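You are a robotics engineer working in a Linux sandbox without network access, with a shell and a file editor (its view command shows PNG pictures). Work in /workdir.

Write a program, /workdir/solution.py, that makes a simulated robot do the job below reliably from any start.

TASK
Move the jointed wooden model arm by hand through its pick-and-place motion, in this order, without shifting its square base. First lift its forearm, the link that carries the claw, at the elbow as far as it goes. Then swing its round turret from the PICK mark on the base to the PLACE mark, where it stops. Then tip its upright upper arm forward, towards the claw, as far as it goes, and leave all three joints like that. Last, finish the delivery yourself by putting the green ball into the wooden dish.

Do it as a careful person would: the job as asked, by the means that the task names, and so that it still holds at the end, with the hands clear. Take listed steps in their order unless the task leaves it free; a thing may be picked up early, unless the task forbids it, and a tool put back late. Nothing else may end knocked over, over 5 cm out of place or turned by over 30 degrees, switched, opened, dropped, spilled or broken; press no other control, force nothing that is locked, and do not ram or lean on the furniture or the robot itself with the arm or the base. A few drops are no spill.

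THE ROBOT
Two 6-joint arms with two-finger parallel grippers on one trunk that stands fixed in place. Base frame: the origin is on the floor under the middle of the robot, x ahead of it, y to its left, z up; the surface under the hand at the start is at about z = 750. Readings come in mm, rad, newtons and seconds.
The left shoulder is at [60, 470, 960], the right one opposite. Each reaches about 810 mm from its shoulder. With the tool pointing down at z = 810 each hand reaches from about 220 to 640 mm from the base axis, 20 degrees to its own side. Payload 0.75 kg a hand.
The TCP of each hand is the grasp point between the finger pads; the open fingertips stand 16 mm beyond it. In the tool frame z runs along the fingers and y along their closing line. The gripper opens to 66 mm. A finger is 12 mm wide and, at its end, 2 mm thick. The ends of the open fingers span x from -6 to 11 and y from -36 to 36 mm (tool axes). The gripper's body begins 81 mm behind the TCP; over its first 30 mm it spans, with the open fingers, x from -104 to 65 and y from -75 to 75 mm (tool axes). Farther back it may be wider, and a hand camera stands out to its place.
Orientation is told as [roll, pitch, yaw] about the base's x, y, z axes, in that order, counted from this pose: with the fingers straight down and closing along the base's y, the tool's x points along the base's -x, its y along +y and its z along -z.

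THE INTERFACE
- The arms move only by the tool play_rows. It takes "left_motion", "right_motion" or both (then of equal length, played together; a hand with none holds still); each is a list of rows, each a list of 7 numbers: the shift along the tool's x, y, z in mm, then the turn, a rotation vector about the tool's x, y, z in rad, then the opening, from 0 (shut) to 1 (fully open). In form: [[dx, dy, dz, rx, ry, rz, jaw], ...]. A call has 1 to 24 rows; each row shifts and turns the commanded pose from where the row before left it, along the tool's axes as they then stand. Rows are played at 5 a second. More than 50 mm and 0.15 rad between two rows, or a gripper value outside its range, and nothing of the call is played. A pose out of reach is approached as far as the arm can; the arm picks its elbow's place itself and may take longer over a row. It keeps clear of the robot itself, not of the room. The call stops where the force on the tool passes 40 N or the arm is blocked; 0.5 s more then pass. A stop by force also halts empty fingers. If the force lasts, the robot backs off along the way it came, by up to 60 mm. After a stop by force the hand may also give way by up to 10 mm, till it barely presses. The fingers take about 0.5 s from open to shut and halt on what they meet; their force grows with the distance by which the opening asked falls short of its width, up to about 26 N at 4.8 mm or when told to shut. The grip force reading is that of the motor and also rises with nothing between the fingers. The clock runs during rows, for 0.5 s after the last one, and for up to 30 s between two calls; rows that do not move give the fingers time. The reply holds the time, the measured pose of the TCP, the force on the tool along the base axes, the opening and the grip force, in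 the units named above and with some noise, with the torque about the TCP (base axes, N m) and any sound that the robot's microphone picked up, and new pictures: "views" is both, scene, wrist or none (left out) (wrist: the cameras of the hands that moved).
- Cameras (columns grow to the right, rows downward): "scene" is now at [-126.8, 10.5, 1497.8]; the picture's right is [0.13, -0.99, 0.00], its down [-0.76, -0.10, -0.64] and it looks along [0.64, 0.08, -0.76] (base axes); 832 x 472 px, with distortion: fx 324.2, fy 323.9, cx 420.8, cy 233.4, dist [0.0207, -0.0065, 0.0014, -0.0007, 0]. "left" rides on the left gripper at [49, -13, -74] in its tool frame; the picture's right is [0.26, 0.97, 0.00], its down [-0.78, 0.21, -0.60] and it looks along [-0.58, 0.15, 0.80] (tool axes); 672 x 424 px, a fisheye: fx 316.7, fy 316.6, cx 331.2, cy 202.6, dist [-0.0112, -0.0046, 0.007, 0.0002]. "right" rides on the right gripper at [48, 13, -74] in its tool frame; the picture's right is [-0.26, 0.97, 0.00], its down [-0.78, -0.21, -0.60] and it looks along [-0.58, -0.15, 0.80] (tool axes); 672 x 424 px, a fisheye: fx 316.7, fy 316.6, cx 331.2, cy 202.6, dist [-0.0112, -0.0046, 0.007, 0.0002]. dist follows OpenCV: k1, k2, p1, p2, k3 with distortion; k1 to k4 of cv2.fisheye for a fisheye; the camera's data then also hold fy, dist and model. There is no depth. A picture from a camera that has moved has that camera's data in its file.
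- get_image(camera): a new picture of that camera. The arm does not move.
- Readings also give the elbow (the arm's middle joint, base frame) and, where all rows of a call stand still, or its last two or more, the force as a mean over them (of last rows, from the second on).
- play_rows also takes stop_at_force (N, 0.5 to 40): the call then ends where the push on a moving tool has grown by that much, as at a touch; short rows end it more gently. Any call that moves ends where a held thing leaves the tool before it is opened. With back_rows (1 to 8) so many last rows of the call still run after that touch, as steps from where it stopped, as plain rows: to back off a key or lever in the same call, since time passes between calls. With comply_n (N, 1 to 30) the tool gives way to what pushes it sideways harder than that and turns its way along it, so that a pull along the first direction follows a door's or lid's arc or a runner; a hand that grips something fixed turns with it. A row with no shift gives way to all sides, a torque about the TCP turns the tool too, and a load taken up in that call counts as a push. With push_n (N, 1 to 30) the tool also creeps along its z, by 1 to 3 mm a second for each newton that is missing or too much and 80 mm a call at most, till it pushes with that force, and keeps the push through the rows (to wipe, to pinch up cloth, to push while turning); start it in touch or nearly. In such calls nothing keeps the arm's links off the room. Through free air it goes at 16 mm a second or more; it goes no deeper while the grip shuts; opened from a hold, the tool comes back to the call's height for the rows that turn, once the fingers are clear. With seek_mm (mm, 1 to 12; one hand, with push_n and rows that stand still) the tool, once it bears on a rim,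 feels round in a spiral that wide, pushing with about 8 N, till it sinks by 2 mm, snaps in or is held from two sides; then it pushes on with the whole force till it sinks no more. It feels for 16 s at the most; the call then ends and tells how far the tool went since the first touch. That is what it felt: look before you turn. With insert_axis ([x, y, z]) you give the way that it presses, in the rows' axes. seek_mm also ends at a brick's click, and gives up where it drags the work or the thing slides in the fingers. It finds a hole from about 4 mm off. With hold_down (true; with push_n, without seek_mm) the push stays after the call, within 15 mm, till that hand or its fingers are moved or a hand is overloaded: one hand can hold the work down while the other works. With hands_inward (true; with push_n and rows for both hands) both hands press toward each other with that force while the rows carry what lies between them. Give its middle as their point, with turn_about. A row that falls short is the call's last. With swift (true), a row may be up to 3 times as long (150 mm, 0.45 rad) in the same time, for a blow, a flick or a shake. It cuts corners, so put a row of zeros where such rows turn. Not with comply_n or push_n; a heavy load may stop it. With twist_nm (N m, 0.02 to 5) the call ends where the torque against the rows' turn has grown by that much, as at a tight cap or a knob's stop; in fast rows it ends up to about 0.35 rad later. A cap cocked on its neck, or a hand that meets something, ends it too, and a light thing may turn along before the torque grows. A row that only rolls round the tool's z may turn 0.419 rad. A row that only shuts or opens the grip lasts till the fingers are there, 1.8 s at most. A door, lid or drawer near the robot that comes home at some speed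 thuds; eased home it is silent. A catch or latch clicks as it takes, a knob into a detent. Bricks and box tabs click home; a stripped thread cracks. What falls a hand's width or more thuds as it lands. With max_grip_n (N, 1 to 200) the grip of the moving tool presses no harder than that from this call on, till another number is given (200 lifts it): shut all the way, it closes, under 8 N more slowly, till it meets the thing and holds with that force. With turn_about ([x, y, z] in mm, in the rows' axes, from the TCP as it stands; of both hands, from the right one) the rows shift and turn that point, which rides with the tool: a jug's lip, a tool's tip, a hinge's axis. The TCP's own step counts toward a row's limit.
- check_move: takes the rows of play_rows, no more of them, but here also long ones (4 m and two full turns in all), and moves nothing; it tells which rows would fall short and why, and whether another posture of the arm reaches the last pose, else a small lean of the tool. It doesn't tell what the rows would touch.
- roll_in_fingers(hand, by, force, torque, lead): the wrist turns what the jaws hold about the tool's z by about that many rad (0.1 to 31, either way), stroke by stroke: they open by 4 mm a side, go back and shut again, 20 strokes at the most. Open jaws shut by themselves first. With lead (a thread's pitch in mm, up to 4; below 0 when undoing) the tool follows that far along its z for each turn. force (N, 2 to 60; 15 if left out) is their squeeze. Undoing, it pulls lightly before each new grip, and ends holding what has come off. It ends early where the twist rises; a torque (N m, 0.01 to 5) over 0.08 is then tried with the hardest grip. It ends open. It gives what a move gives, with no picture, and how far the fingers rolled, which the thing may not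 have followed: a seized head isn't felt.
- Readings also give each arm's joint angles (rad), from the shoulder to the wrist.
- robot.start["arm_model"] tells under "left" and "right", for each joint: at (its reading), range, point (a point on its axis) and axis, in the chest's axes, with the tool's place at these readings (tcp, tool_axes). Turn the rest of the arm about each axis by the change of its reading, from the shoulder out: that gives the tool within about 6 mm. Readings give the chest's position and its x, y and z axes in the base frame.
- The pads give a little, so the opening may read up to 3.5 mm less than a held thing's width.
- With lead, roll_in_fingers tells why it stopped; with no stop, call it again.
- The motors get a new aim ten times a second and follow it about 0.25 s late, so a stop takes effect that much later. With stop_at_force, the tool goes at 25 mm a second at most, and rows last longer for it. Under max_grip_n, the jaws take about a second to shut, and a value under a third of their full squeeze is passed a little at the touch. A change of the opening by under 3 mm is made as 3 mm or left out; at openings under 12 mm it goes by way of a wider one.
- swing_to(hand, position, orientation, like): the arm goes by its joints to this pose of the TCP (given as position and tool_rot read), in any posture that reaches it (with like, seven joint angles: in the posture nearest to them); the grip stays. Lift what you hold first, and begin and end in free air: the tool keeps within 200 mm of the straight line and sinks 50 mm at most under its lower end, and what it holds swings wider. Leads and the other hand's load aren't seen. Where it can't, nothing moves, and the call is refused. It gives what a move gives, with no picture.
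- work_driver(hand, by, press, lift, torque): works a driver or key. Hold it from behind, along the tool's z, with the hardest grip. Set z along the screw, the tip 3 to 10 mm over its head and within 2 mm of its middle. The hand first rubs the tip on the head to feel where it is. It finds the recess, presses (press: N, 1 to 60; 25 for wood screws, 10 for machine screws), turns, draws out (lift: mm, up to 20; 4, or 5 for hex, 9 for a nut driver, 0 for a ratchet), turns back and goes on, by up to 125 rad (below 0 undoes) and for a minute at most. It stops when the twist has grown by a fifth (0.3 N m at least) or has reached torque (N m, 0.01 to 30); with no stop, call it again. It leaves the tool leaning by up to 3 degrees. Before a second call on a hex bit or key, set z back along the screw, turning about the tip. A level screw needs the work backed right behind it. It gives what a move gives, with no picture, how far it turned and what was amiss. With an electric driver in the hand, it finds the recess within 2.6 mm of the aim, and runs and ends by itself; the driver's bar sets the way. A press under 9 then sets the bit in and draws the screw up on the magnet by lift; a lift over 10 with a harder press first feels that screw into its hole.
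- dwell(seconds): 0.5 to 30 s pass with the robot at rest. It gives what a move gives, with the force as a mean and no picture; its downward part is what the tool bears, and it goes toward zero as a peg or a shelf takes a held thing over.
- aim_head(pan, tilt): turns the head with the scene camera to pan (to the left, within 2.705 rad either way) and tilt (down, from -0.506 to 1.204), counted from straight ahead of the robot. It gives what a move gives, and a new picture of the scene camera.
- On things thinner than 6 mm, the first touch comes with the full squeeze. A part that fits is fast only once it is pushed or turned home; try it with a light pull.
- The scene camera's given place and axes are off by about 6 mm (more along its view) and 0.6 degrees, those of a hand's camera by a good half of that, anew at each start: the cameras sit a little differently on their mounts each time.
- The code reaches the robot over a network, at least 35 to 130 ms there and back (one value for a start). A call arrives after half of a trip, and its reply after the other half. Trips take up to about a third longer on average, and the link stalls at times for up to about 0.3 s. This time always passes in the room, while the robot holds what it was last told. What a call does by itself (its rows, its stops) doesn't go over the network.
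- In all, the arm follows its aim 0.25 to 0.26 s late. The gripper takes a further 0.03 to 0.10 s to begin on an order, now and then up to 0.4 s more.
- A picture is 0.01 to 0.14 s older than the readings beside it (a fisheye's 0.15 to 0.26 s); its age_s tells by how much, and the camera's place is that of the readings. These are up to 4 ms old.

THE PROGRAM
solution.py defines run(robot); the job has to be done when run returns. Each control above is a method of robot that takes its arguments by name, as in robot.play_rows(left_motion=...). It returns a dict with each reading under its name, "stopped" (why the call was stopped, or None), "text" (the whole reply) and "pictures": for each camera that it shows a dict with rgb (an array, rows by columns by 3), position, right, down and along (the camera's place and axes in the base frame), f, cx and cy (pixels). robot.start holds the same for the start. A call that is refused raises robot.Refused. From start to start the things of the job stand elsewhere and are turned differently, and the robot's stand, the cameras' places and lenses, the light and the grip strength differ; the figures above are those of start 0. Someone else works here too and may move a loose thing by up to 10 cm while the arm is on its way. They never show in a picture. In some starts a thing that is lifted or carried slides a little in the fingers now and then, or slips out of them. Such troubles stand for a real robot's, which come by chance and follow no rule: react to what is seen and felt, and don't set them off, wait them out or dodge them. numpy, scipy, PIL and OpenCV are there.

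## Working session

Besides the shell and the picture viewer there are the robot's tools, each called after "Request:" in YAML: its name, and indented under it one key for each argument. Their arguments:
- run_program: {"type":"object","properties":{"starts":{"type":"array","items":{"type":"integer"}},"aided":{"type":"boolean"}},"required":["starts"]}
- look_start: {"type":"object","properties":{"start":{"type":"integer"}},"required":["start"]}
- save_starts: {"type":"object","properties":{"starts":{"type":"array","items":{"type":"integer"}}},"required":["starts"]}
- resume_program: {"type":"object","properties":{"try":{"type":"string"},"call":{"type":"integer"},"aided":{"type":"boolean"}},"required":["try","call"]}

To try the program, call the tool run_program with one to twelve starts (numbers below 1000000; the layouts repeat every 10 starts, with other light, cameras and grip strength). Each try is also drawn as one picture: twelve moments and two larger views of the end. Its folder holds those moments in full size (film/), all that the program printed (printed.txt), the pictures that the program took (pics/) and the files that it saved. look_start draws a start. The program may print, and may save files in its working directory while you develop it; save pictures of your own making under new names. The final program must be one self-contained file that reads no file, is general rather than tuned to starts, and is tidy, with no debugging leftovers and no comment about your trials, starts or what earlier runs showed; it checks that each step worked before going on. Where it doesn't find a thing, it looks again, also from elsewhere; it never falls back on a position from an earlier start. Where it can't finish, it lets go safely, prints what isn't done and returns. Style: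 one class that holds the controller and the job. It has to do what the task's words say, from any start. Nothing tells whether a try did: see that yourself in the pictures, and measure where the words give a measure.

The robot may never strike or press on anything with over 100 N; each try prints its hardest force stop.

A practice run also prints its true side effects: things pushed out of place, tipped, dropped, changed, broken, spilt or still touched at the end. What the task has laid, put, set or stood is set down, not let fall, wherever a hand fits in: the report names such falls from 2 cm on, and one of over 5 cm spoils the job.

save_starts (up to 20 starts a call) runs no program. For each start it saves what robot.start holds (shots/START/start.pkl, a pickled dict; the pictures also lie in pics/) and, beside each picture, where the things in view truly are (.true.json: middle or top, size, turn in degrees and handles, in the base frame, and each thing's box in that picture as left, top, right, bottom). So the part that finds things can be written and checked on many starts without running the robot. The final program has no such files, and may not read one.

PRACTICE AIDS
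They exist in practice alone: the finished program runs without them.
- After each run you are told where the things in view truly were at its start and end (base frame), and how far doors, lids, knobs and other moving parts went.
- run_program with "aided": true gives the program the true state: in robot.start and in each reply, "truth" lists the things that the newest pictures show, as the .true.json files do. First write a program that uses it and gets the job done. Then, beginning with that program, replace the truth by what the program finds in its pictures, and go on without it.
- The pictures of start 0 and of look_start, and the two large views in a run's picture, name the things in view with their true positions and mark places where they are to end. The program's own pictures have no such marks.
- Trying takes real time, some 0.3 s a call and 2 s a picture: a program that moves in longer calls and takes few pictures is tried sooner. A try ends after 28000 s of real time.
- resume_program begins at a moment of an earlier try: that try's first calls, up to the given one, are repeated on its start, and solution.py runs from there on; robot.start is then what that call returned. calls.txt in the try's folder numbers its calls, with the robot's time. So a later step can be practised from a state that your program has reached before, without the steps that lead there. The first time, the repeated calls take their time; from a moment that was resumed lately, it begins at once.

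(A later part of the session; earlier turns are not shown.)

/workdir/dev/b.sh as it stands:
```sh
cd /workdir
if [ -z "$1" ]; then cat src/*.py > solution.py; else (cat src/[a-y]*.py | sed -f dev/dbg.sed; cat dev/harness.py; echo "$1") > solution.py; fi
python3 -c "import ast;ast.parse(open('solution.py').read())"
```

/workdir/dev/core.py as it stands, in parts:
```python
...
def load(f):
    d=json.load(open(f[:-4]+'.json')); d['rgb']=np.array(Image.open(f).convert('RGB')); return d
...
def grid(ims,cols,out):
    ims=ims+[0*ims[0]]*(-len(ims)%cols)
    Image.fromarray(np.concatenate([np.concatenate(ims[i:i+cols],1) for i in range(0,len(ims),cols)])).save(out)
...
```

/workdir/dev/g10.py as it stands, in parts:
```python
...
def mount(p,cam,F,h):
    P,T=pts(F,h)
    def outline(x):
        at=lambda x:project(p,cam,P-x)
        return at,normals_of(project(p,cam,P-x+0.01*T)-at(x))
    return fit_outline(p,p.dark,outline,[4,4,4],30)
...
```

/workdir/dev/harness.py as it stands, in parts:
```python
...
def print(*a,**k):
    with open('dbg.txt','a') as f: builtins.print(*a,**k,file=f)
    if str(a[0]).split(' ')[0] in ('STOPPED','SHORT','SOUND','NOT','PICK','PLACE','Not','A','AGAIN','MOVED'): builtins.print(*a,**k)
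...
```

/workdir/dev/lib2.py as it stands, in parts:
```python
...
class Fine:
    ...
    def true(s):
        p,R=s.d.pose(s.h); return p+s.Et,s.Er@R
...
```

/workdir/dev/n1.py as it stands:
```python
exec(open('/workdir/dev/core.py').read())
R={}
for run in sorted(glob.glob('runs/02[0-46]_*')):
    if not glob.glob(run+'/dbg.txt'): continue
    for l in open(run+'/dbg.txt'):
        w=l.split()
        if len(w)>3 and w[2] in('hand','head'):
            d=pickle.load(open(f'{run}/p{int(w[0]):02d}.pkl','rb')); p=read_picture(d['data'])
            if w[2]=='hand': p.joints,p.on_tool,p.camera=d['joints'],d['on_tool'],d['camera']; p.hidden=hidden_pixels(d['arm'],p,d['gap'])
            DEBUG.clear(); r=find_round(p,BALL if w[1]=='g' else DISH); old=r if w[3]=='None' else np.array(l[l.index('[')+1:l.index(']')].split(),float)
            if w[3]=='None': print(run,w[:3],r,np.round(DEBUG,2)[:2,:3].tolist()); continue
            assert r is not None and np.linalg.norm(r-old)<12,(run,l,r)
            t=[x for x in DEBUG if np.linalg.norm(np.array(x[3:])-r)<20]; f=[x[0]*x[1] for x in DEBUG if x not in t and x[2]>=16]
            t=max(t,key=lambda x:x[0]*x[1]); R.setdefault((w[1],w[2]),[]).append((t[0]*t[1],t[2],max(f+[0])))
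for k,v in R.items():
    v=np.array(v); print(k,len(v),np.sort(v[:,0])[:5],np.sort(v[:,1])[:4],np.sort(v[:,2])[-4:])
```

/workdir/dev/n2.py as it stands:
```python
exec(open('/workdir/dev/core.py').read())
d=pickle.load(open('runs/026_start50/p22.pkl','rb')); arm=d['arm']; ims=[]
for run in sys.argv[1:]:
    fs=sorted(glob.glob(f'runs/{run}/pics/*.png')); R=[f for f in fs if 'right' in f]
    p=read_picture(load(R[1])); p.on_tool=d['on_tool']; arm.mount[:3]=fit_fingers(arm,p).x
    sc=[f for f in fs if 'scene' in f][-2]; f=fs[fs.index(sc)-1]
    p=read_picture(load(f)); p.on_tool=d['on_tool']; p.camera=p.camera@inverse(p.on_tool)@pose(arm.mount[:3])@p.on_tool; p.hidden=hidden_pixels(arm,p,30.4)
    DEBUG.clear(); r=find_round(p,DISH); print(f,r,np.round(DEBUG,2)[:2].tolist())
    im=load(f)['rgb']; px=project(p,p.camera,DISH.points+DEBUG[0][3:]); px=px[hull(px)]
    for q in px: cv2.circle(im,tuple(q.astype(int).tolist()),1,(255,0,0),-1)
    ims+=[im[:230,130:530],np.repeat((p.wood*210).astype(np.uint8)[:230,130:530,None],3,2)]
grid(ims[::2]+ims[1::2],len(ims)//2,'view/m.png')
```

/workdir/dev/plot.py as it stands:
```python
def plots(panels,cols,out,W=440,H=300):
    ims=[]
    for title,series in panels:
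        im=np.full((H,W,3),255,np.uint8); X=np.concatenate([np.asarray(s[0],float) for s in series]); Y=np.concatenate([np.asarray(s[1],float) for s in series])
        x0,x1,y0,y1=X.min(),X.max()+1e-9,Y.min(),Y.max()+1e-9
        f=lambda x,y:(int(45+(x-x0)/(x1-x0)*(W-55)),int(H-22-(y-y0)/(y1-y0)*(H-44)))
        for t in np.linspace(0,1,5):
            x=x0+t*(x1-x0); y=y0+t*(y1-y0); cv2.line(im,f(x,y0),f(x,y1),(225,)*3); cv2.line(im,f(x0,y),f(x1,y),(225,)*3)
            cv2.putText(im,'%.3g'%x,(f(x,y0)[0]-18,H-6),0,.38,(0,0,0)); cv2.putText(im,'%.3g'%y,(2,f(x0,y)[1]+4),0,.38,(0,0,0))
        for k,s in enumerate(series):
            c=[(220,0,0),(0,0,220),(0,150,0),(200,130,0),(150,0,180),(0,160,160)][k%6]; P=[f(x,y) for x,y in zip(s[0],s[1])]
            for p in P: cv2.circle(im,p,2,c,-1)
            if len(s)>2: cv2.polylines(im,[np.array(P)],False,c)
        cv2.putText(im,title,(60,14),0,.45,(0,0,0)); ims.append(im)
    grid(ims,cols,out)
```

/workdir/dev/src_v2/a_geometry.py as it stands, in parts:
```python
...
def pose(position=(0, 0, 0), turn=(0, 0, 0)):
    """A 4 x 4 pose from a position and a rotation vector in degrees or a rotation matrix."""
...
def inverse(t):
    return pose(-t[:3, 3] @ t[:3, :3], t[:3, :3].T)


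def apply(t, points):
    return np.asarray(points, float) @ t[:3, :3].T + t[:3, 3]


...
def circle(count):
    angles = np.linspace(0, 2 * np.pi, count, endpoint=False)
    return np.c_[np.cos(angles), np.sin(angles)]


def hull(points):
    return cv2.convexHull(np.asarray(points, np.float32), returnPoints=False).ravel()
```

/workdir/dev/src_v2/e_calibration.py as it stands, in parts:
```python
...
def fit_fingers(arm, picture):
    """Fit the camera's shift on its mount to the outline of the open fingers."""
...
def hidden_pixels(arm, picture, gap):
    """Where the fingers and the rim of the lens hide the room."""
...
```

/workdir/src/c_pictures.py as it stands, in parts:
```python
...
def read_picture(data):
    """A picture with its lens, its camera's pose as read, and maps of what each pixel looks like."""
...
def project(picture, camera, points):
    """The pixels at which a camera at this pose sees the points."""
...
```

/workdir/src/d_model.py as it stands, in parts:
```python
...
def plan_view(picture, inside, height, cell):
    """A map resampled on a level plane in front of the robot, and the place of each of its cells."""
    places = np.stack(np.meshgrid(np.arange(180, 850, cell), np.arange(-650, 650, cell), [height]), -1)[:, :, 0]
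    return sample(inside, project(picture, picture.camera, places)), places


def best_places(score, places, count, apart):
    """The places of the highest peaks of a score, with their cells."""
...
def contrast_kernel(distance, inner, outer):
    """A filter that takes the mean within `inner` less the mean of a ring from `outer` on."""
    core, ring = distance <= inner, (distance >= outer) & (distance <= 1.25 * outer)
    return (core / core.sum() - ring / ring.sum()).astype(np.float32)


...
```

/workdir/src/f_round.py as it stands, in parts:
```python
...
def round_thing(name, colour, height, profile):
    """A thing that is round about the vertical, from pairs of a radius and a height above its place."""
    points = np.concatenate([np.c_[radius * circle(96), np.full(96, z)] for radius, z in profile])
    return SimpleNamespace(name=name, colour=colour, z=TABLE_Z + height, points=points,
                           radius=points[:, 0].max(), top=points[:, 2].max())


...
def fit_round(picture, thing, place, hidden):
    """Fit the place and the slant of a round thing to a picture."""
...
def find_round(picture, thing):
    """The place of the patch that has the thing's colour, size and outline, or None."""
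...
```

```bash
cd /workdir && cat dev/core.py && cat dev/dbg.sed && python3 dev/n2.py 025_start50 025_start55 025_start56; cat shots/0/pics/*scene.true.json 2>/dev/null | head -60 || true
```

```text
import glob,pickle,time,json,sys
import subprocess; DEBUG=[]
exec(subprocess.check_output('cat /workdir/src/*.py | sed -f /workdir/dev/dbg.sed',shell=True,text=True))
np.set_printoptions(precision=2,suppress=True,linewidth=170)
from PIL import Image
def load(f):
    d=json.load(open(f[:-4]+'.json')); d['rgb']=np.array(Image.open(f).convert('RGB')); return d
def truth(f): return {t['name']:t for t in json.load(open(f[:-4]+'.true.json'))['things']}
def grid(ims,cols,out):
    ims=ims+[0*ims[0]]*(-len(ims)%cols)
    Image.fromarray(np.concatenate([np.concatenate(ims[i:i+cols],1) for i in range(0,len(ims),cols)])).save(out)
exec(open('/workdir/dev/plot.py').read())
s/^        fit = fit_round(picture, thing, place, hidden)$/&; DEBUG.append((score[cell], fit.share, fit.count, *fit.place))/
runs/025_start50/pics/152_right.png [ 437.35 -261.41  769.15] [[0.65, 0.74, 45.0, 437.35, -261.41, 769.15], [0.43, 0.38, 22.0, 615.54, -473.89, 781.85]]
runs/025_start55/pics/128_right.png None [[0.57, 0.59, 35.0, 372.37, -206.88, 768.58], [0.34, 0.29, 22.0, 711.55, 103.87, 766.12]]
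runs/025_start56/pics/129_right.png [331.97 -76.64 772.7 ] [[0.58, 0.89, 51.0, 331.97, -76.64, 772.7], [0.39, 0.29, 29.0, 861.94, 639.36, 778.22]]
{"time_s": 0.0, "things": [{"name": "wooden forearm", "centre": [593.0, 46.0, 946.0], "handles": [[590.0, 79.0, 948.0]], "moves": "turns", "axis": [-1.0, 0.0, 0.0], "pivot": [590.0, 150.0, 939.0], "now": 21.9, "shut_open": [0.0, 50.0], "box": [402, 154, 468, 173]}, {"name": "wooden turret", "centre": [590.0, 163.0, 791.0], "handles": [[590.0, 194.0, 806.0]], "moves": "turns", "axis": [0.0, 0.0, -1.0], "pivot": [590.0, 160.0, 777.0], "now": 0.0, "shut_open": [0.0, 90.0], "box": [390, 185, 418, 214]}, {"name": "wooden upper arm", "centre": [590.0, 155.0, 884.0], "handles": [[590.0, 154.0, 895.0]], "moves": "turns", "axis": [-1.0, 0.0, 0.0], "pivot": [590.0, 160.0, 830.0], "now": 25.0, "shut_open": [0.0, 25.0], "box": [399, 156, 410, 192]}, {"name": "green ball", "centre": [577.0, -131.0, 766.0], "size": [33.0, 33.0, 33.0], "yaw": 47.0, "tilt": 0, "foot_top_z": [750.0, 783.0], "box": [491, 213, 503, 223]}, {"name": "wooden dish", "top": [436.0, -261.0, 754.0], "size": [56.0, 56.0], "yaw": 152.0}, {"name": "upper wing nut", "centre": [573.0, 150.0, 939.0], "handles": [[570.0, 150.0, 939.0]], "moves": "turns", "axis": [1.0, 0.0, 0.0], "pivot": [577.0, 150.0, 939.0], "now": -0.0, "shut_open": [0.0, -180.0]}, {"name": "blue claw tab", "centre": [575.0, 2.0, 952.0], "handles": [[595.0, 33.0, 981.0]], "moves": "turns", "axis": [0.0, 0.68, -0.73], "pivot": [570.0, 0.0, 949.0], "now": -6.0, "shut_open": [-6.0, 16.0], "box": [446, 147, 466, 177]}, {"name": "lamp shade", "centre": [576.0, -254.0, 1127.0], "handles": [[567.0, -233.0, 1155.0]], "moves": "turns", "axis": [-0.93, -0.37, 0.0], "pivot": [561.0, -217.0, 1177.0], "now": -0.0, "shut_open":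 [0.0, -35.0], "box": [566, 82, 623, 130]}, {"name": "lower wing nut", "centre": [567.0, 160.0, 830.0], "handles": [[564.0, 160.0, 830.0]], "moves": "turns", "axis": [1.0, 0.0, 0.0], "pivot": [571.0, 160.0, 830.0], "now": 0.0, "shut_open": [0.0, -180.0]}, {"name": "wooden dish", "centre": [436.0, -261.0, 765.0], "size": [104.0, 104.0, 29.0], "yaw": 152.0, "tilt": 0, "foot_top_z": [750.0, 779.0], "box": [528, 242, 567, 276]}, {"name": "green ball seat", "centre": [550.0, -80.0, 752.0], "size": [23.0, 23.0, 4.0], "yaw": -90.0, "tilt": 0, "foot_top_z": [750.0, 754.0], "box": [475, 222, 483, 229]}]}
```

View /workdir/view/m.png

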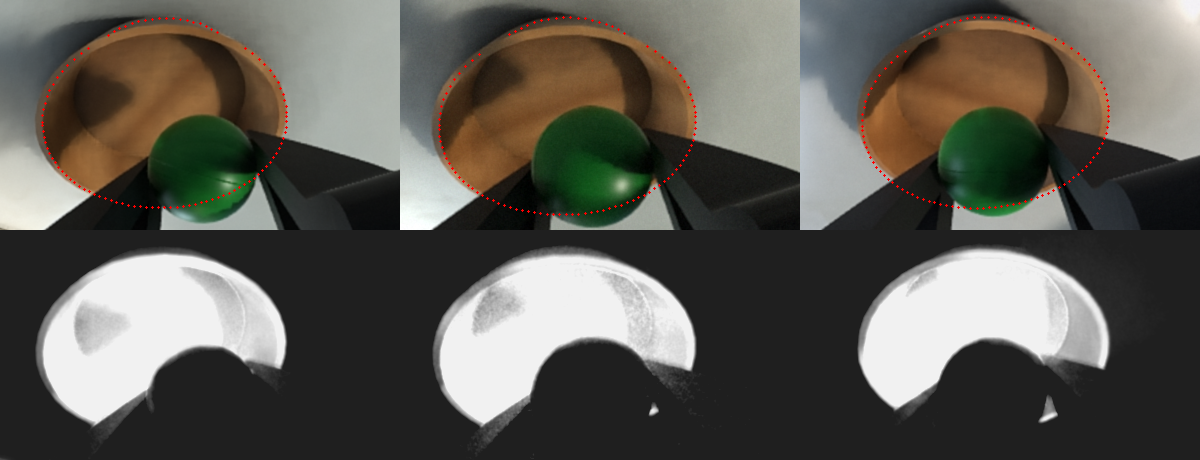

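```bash
cd /workdir && cat > dev/n3.py <<'E'
exec(open('/workdir/dev/core.py').read())
d=pickle.load(open('runs/026_start50/p22.pkl','rb')); arm=d['arm']; P=[]
for run in sorted(glob.glob('runs/025_*')):
    fs=sorted(glob.glob(f'{run}/pics/*.png')); R=[f for f in fs if 'right' in f]
    if len(R)<3: continue
    p=read_picture(load(R[1])); p.on_tool=d['on_tool']; arm.mount[:3]=fit_fingers(arm,p).x
    for f in R[-3:]:
        p=read_picture(load(f)); p.on_tool=d['on_tool']; p.camera=p.camera@inverse(p.on_tool)@pose(arm.mount[:3])@p.on_tool; p.hidden=hidden_pixels(arm,p,30.4)
        if p.wood[:220,150:500].mean()>0.4 and (p.green[100:200,280:380]>0.6).mean()>0.5: P.append((f,p))
print([f for f,p in P])
H=[]
for run in sorted(glob.glob('shots/*'))[:10]:
    f=glob.glob(run+'/pics/*scene.png')[0]; t=[x for x in json.load(open(f[:-4]+'.true.json'))['things'] if x['name']=='wooden dish' and 'centre' in x]
    if t: H.append((read_picture(load(f)),np.array(t[0]['centre'])))
for prof in ([(41, -20.5), (50, 6.5), (49.5, 8.5)],[(42, -20.5), (51.5, 6.5), (51, 8.5)],[(42, -20.5), (52, 8.5)],[(41, -20.5), (51, 8.5)],[(44, -20.5), (51.5, 7.5),(49,8.5)]):
    DISH=round_thing("wooden dish", "wood", 20.5, prof); out=[];Z=[]
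    for f,p in P:
        DEBUG.clear(); r=find_round(p,DISH); out.append(DEBUG[0][:2]); Z.append(DEBUG[0][5])
    out=np.array(out); print(prof); print(' share',out[:,1]); print(' prod ',out[:,0]*out[:,1]); print(' z',np.round(Z))
    o=[]
    for p,c in H:
        DEBUG.clear(); r=find_round(p,DISH); o.append(max([x[0]*x[1] for x in DEBUG if np.linalg.norm(np.array(x[3:5])-c[:2])<25]+[0]))
    print(' head',np.array(o))
E
python3 dev/n3.py
```

```text
['runs/025_start50/pics/152_right.png', 'runs/025_start50/pics/159_right.png', 'runs/025_start51/pics/129_right.png', 'runs/025_start52/pics/127_right.png', 'runs/025_start53/pics/130_right.png', 'runs/025_start53/pics/134_right.png', 'runs/025_start54/pics/126_right.png', 'runs/025_start55/pics/128_right.png', 'runs/025_start55/pics/135_right.png', 'runs/025_start56/pics/129_right.png', 'runs/025_start56/pics/136_right.png', 'runs/025_start57/pics/129_right.png', 'runs/025_start57/pics/133_right.png', 'runs/025_start58/pics/125_right.png']
[(41, -20.5), (50, 6.5), (49.5, 8.5)]
 share [0.74 0.92 1.   0.92 0.95 0.94 0.94 0.59 1.   0.89 1.   0.93 0.94 0.93]
 prod  [0.48 0.68 0.65 0.65 0.7  0.73 0.69 0.34 0.71 0.52 0.7  0.66 0.67 0.62]
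 z [769. 768. 770. 769. 770. 771. 768. 769. 770. 773. 773. 770. 771. 770.]
 head [0.82 0.81 0.92 0.78 0.84 0.74 0.72 0.74 0.8 ]
[(42, -20.5), (51.5, 6.5), (51, 8.5)]
 share [0.71 0.9  1.   0.98 0.94 0.94 0.98 0.63 1.   0.88 1.   0.96 0.96 0.93]
 prod  [0.45 0.65 0.63 0.67 0.67 0.71 0.7  0.35 0.69 0.49 0.68 0.67 0.67 0.6 ]
 z [766. 765. 767. 767. 768. 769. 765. 766. 768. 770. 771. 768. 768. 767.]
 head [0.76 0.8  0.9  0.58 0.69 0.5  0.6  0.59 0.74]
[(42, -20.5), (52, 8.5)]
 share [0.75 0.94 1.   0.98 0.94 0.94 0.98 0.69 1.   0.87 1.   0.98 0.94 0.93]
 prod  [0.47 0.67 0.62 0.67 0.67 0.71 0.7  0.38 0.69 0.49 0.67 0.68 0.65 0.6 ]
 z [763. 764. 767. 765. 766. 767. 763. 766. 766. 768. 769. 767. 767. 766.]
 head [0.7  0.82 0.8  0.5  0.57 0.46 0.49 0.56 0.56]
[(41, -20.5), (51, 8.5)]
 share [0.75 0.92 1.   0.96 0.94 0.94 0.98 0.67 1.   0.87 1.   0.98 0.94 0.93]
 prod  [0.48 0.67 0.64 0.67 0.68 0.72 0.71 0.38 0.7  0.5  0.69 0.69 0.66 0.61]
 z [765. 766. 769. 767. 768. 768. 765. 768. 768. 770. 771. 768. 768. 767.]
 head [0.78 0.82 0.92 0.68 0.77 0.56 0.6  0.6  0.75]
[(44, -20.5), (51.5, 7.5), (49, 8.5)]
 share [0.81 0.94 1.   0.96 0.92 0.94 0.98 0.8  1.   0.8  1.   0.95 0.94 0.93]
 prod  [0.51 0.68 0.63 0.66 0.66 0.71 0.7  0.44 0.69 0.45 0.68 0.67 0.66 0.6 ]
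 z [768. 766. 767. 767. 768. 768. 765. 769. 768. 769. 771. 768. 768. 767.]
 head [0.67 0.76 0.83 0.53 0.51 0.46 0.51 0.55 0.62]
```

```bash
cd /workdir && cat > dev/n4.py <<'E'
exec(open('/workdir/dev/core.py').read())
d=pickle.load(open('runs/026_start50/p22.pkl','rb')); arm=d['arm']; ims=[]
for run,n in (('025_start50',152),('025_start55',128),('025_start56',129)):
    fs=sorted(glob.glob(f'runs/{run}/pics/*.png')); R=[f for f in fs if 'right' in f]
    p=read_picture(load(R[1])); p.on_tool=d['on_tool']; arm.mount[:3]=fit_fingers(arm,p).x
    f=f'runs/{run}/pics/{n}_right.png'
    p=read_picture(load(f)); p.on_tool=d['on_tool']; p.camera=p.camera@inverse(p.on_tool)@pose(arm.mount[:3])@p.on_tool; p.hidden=hidden_pixels(arm,p,30.4)
    DEBUG.clear(); r=find_round(p,DISH); place=np.array(DEBUG[0][3:])
    hidden = np.maximum(p.hidden, cv2.dilate(np.float32(p.green > 0.6), np.ones((7, 7), np.uint8)))
    colour, places = plan_view(p, p.wood, DISH.z, 3.0)
    distance = np.hypot(*np.meshgrid(*[np.arange(-120, 121, 3.0)] * 2))
    score = cv2.filter2D(colour, -1, contrast_kernel(distance, DISH.radius, DISH.radius + 20))
    pl,cell=next(best_places(score, places, 4, 100))
    fit=fit_round(p,DISH,pl,hidden); print(pl,fit.x,fit.share,fit.count)
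    fit2=fit_round(p,DISH,fit.place,hidden); print('  again',fit2.x,fit2.share,fit2.count)
    im=load(f)['rgb']; im=(im*(1-0.4*hidden[...,None])+0.4*hidden[...,None]*np.array([0,0,255])).astype(np.uint8); im=cv2.resize(im,None,fx=2,fy=2)
    for c,F,q0 in (((255,0,0),fit,pl),((255,255,0),fit2,fit.place)):
        px=project(p,p.camera,apply(pose(q0+F.x[:3],(*F.x[3:],0)),DISH.points)); px=px[hull(px)]
        for q in px: cv2.circle(im,tuple((2*q+0.5).round().astype(int).tolist()),1,c,-1)
    ims+=[im[:480,300:900]]
grid(ims,3,'view/m.png')
E
python3 dev/n4.py
```

```text
[ 435.  -266.   770.5] [ 2.35  4.59 -1.35 -1.74 -1.08] 0.7377049180327869 45
  again [-0.   -0.01 -0.02 -1.75 -1.11] 0.7377049180327869 45
[ 372.  -212.   770.5] [ 0.37  5.12 -1.92 -0.4  -1.06] 0.5932203389830508 35
  again [-0.18 -0.16 -0.36 -0.43 -0.29] 0.5892857142857143 33
[333.  -83.  770.5] [-1.03  6.36  2.2   0.55 -1.1 ] 0.8947368421052632 51
  again [ 0.04  0.08  0.08  0.71 -1.34] 0.9107142857142857 51
```

View /workdir/view/m.png

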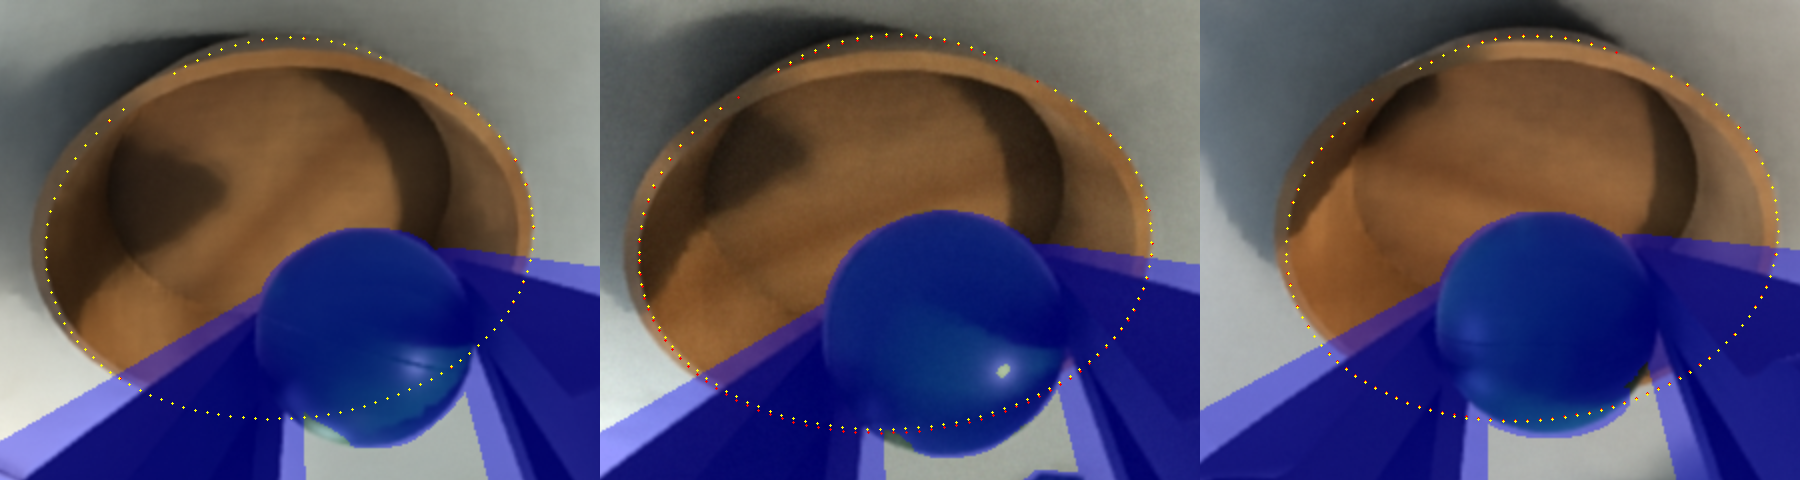

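```bash
cd /workdir && sed -i 's/^for prof in .*/for prof in ([(41, -20.5), (50, 6.5), (49.5, 8.5)],[(38, -20.5), (50, 6.5), (49.5, 8.5)],[(38,-20.5),(51,6.5),(50.5,8.5)],[(39.5,-20.5),(50.5,6.5),(50,8.5)],[(43,-20.5),(50,6.5),(49.5,8.5)],[(43,-20.5),(51,5),(50,8.5)],[(45,-20.5),(50.5,6.5),(50,8.5)]):/' dev/n3.py && python3 dev/n3.py | tail -n +2
```

```text
[(41, -20.5), (50, 6.5), (49.5, 8.5)]
 share [0.74 0.92 1.   0.92 0.95 0.94 0.94 0.59 1.   0.89 1.   0.93 0.94 0.93]
 prod  [0.48 0.68 0.65 0.65 0.7  0.73 0.69 0.34 0.71 0.52 0.7  0.66 0.67 0.62]
 z [769. 768. 770. 769. 770. 771. 768. 769. 770. 773. 773. 770. 771. 770.]
 head [0.82 0.81 0.92 0.78 0.84 0.74 0.72 0.74 0.8 ]
[(38, -20.5), (50, 6.5), (49.5, 8.5)]
 share [0.88 0.92 1.   0.95 0.94 0.94 0.94 0.86 1.   0.93 1.   0.93 0.94 0.93]
 prod  [0.58 0.68 0.65 0.67 0.69 0.73 0.69 0.49 0.71 0.54 0.7  0.66 0.67 0.62]
 z [769. 768. 770. 770. 770. 771. 768. 770. 770. 774. 773. 770. 771. 770.]
 head [0.69 0.84 0.81 0.84 0.83 0.69 0.77 0.86 0.83]
[(38, -20.5), (51, 6.5), (50.5, 8.5)]
 share [0.89 0.9  1.   0.95 0.95 0.94 0.98 0.96 1.   1.   1.   0.93 0.94 0.93]
 prod  [0.58 0.66 0.64 0.66 0.69 0.72 0.71 0.54 0.7  0.57 0.69 0.66 0.67 0.61]
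 z [767. 766. 768. 768. 768. 769. 766. 769. 769. 771. 771. 769. 769. 768.]
 head [0.76 0.84 0.95 0.74 0.84 0.65 0.7  0.75 0.75]
[(39.5, -20.5), (50.5, 6.5), (50, 8.5)]
 share [0.88 0.92 1.   0.96 0.91 0.94 0.94 0.76 1.   0.84 1.   0.93 0.96 0.93]
 prod  [0.57 0.67 0.65 0.68 0.67 0.73 0.69 0.43 0.71 0.49 0.69 0.66 0.68 0.62]
 z [768. 767. 769. 769. 769. 770. 767. 770. 770. 772. 772. 770. 770. 769.]
 head [0.84 0.85 0.95 0.77 0.83 0.71 0.65 0.71 0.71]
[(43, -20.5), (50, 6.5), (49.5, 8.5)]
 share [0.72 0.9  1.   0.92 0.87 0.94 0.94 0.62 1.   0.74 1.   0.93 0.94 0.93]
 prod  [0.47 0.66 0.65 0.65 0.64 0.73 0.69 0.35 0.71 0.43 0.7  0.66 0.67 0.62]
 z [771. 768. 770. 769. 770. 771. 768. 771. 770. 773. 773. 770. 771. 770.]
 head [0.84 0.83 0.9  0.76 0.82 0.56 0.66 0.76 0.8 ]
[(43, -20.5), (51, 5), (50, 8.5)]
 share [0.72 0.94 1.   0.94 0.95 0.94 0.91 0.64 1.   0.87 1.   0.93 0.91 0.95]
 prod  [0.46 0.68 0.64 0.66 0.69 0.72 0.67 0.36 0.7  0.5  0.69 0.66 0.65 0.63]
 z [769. 767. 769. 769. 769. 770. 767. 769. 770. 773. 772. 769. 770. 770.]
 head [0.78 0.82 0.9  0.68 0.73 0.5  0.65 0.7  0.76]
[(45, -20.5), (50.5, 6.5), (50, 8.5)]
 share [0.69 0.91 1.   0.91 0.84 0.96 0.94 0.63 1.   0.65 1.   0.93 0.96 0.93]
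 prod  [0.45 0.67 0.65 0.64 0.62 0.74 0.69 0.36 0.71 0.38 0.69 0.66 0.68 0.62]
 z [770. 767. 769. 769. 770. 770. 767. 771. 770. 774. 772. 770. 770. 769.]
 head [0.77 0.77 0.82 0.57 0.56 0.4  0.53 0.7  0.65]
```

```bash
cd /workdir && python3 dev/n1.py | tail -8; sed -i 's/\[(41, -20.5), (50, 6.5), (49.5, 8.5)\]/[(38, -20.5), (50.5, 6.5), (50, 8.5)]/' src/f_round.py && echo ==== && python3 dev/n1.py | tail -8; sed -i 's/^for prof in .*/for prof in ([(38, -20.5), (50.5, 6.5), (50, 8.5)],):/' dev/n3.py && python3 dev/n3.py | tail -n +2
```

```text
runs/024_start0 ['29', 'w', 'hand'] None [[0.45, 0.31, 22.0], [0.43, 0.13, 13.0]]
runs/024_start0 ['39', 'w', 'hand'] None [[0.6, 0.12, 9.0], [0.34, 0.03, 1.0]]
runs/026_start50 ['22', 'w', 'hand'] [ 437.12 -261.32  769.55] [[0.62, 0.76, 44.0], [0.43, 0.38, 21.0]]
runs/026_start50 ['23', 'w', 'head'] None [[0.55, 0.63, 63.0], [0.48, 0.24, 24.0]]
('g', 'head') 32 [0.72 0.72 0.73 0.76 0.78] [ 94.  99. 102. 103.] [0.17 0.18 0.25 0.26]
('w', 'head') 33 [0.59 0.61 0.62 0.63 0.67] [72. 74. 74. 75.] [0.26 0.26 0.32 0.32]
('g', 'hand') 63 [0.44 0.7  0.7  0.73 0.74] [ 32.  81.  95. 102.] [0.16 0.16 0.16 0.27]
('w', 'hand') 23 [0.55 0.58 0.62 0.63 0.65] [24. 37. 37. 40.] [0.2  0.22 0.22 0.32]
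====
runs/024_start0 ['29', 'w', 'hand'] None [[0.45, 0.3, 21.0], [0.43, 0.16, 16.0]]
runs/024_start0 ['39', 'w', 'hand'] None [[0.6, 0.2, 14.0], [0.34, 0.03, 1.0]]
runs/026_start50 ['22', 'w', 'hand'] [ 437.28 -261.61  767.87] [[0.62, 0.84, 47.0], [0.43, 0.37, 21.0]]
runs/026_start50 ['23', 'w', 'head'] None [[0.55, 0.6, 60.0], [0.48, 0.3, 30.0]]
('g', 'head') 32 [0.72 0.72 0.73 0.76 0.78] [ 94.  99. 102. 103.] [0.17 0.18 0.25 0.26]
('w', 'head') 33 [0.56 0.58 0.6  0.63 0.63] [67. 68. 69. 72.] [0.26 0.26 0.26 0.29]
('g', 'hand') 63 [0.44 0.7  0.7  0.73 0.74] [ 32.  81.  95. 102.] [0.16 0.16 0.16 0.27]
('w', 'hand') 23 [0.54 0.58 0.6  0.62 0.64] [24. 37. 38. 40.] [0.2  0.2  0.23 0.33]
[(38, -20.5), (50.5, 6.5), (50, 8.5)]
 share [0.86 0.92 1.   0.95 0.94 0.94 0.94 0.96 1.   1.   1.   0.93 0.96 0.93]
 prod  [0.56 0.67 0.65 0.67 0.69 0.73 0.69 0.55 0.71 0.58 0.69 0.66 0.68 0.62]
 z [768. 767. 769. 769. 769. 770. 767. 770. 770. 772. 772. 770. 770. 769.]
 head [0.77 0.83 0.86 0.81 0.81 0.66 0.73 0.82 0.81]
```

```bash
cd /workdir && python3 - <<'E'
import glob,re
fs=sorted(glob.glob('src/*.py'))
for f in fs:
    s=open(f).read().strip('\n')
    s=re.sub(r'\n{4,}','\n\n\n',s)
    open(f,'w').write(s+('\n' if f==fs[-1] else '\n\n\n'))
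E
sh dev/b.sh && cp solution.py dev/final_v3.py && diff dev/final_v2.py solution.py; grep -c '^class ' solution.py; awk 'length>120' solution.py | wc -l; python3 -m pyflakes solution.py 2>&1 | head
```

```text
386d385
< 
422a422
> 
494a495
> 
506c507
< DISH = round_thing("wooden dish", "wood", 20.5, [(41, -20.5), (50, 6.5), (49.5, 8.5)])
---
> DISH = round_thing("wooden dish", "wood", 20.5, [(38, -20.5), (50.5, 6.5), (50, 8.5)])
570a572
> 
1
0
python3.13: No module named pyflakes
```

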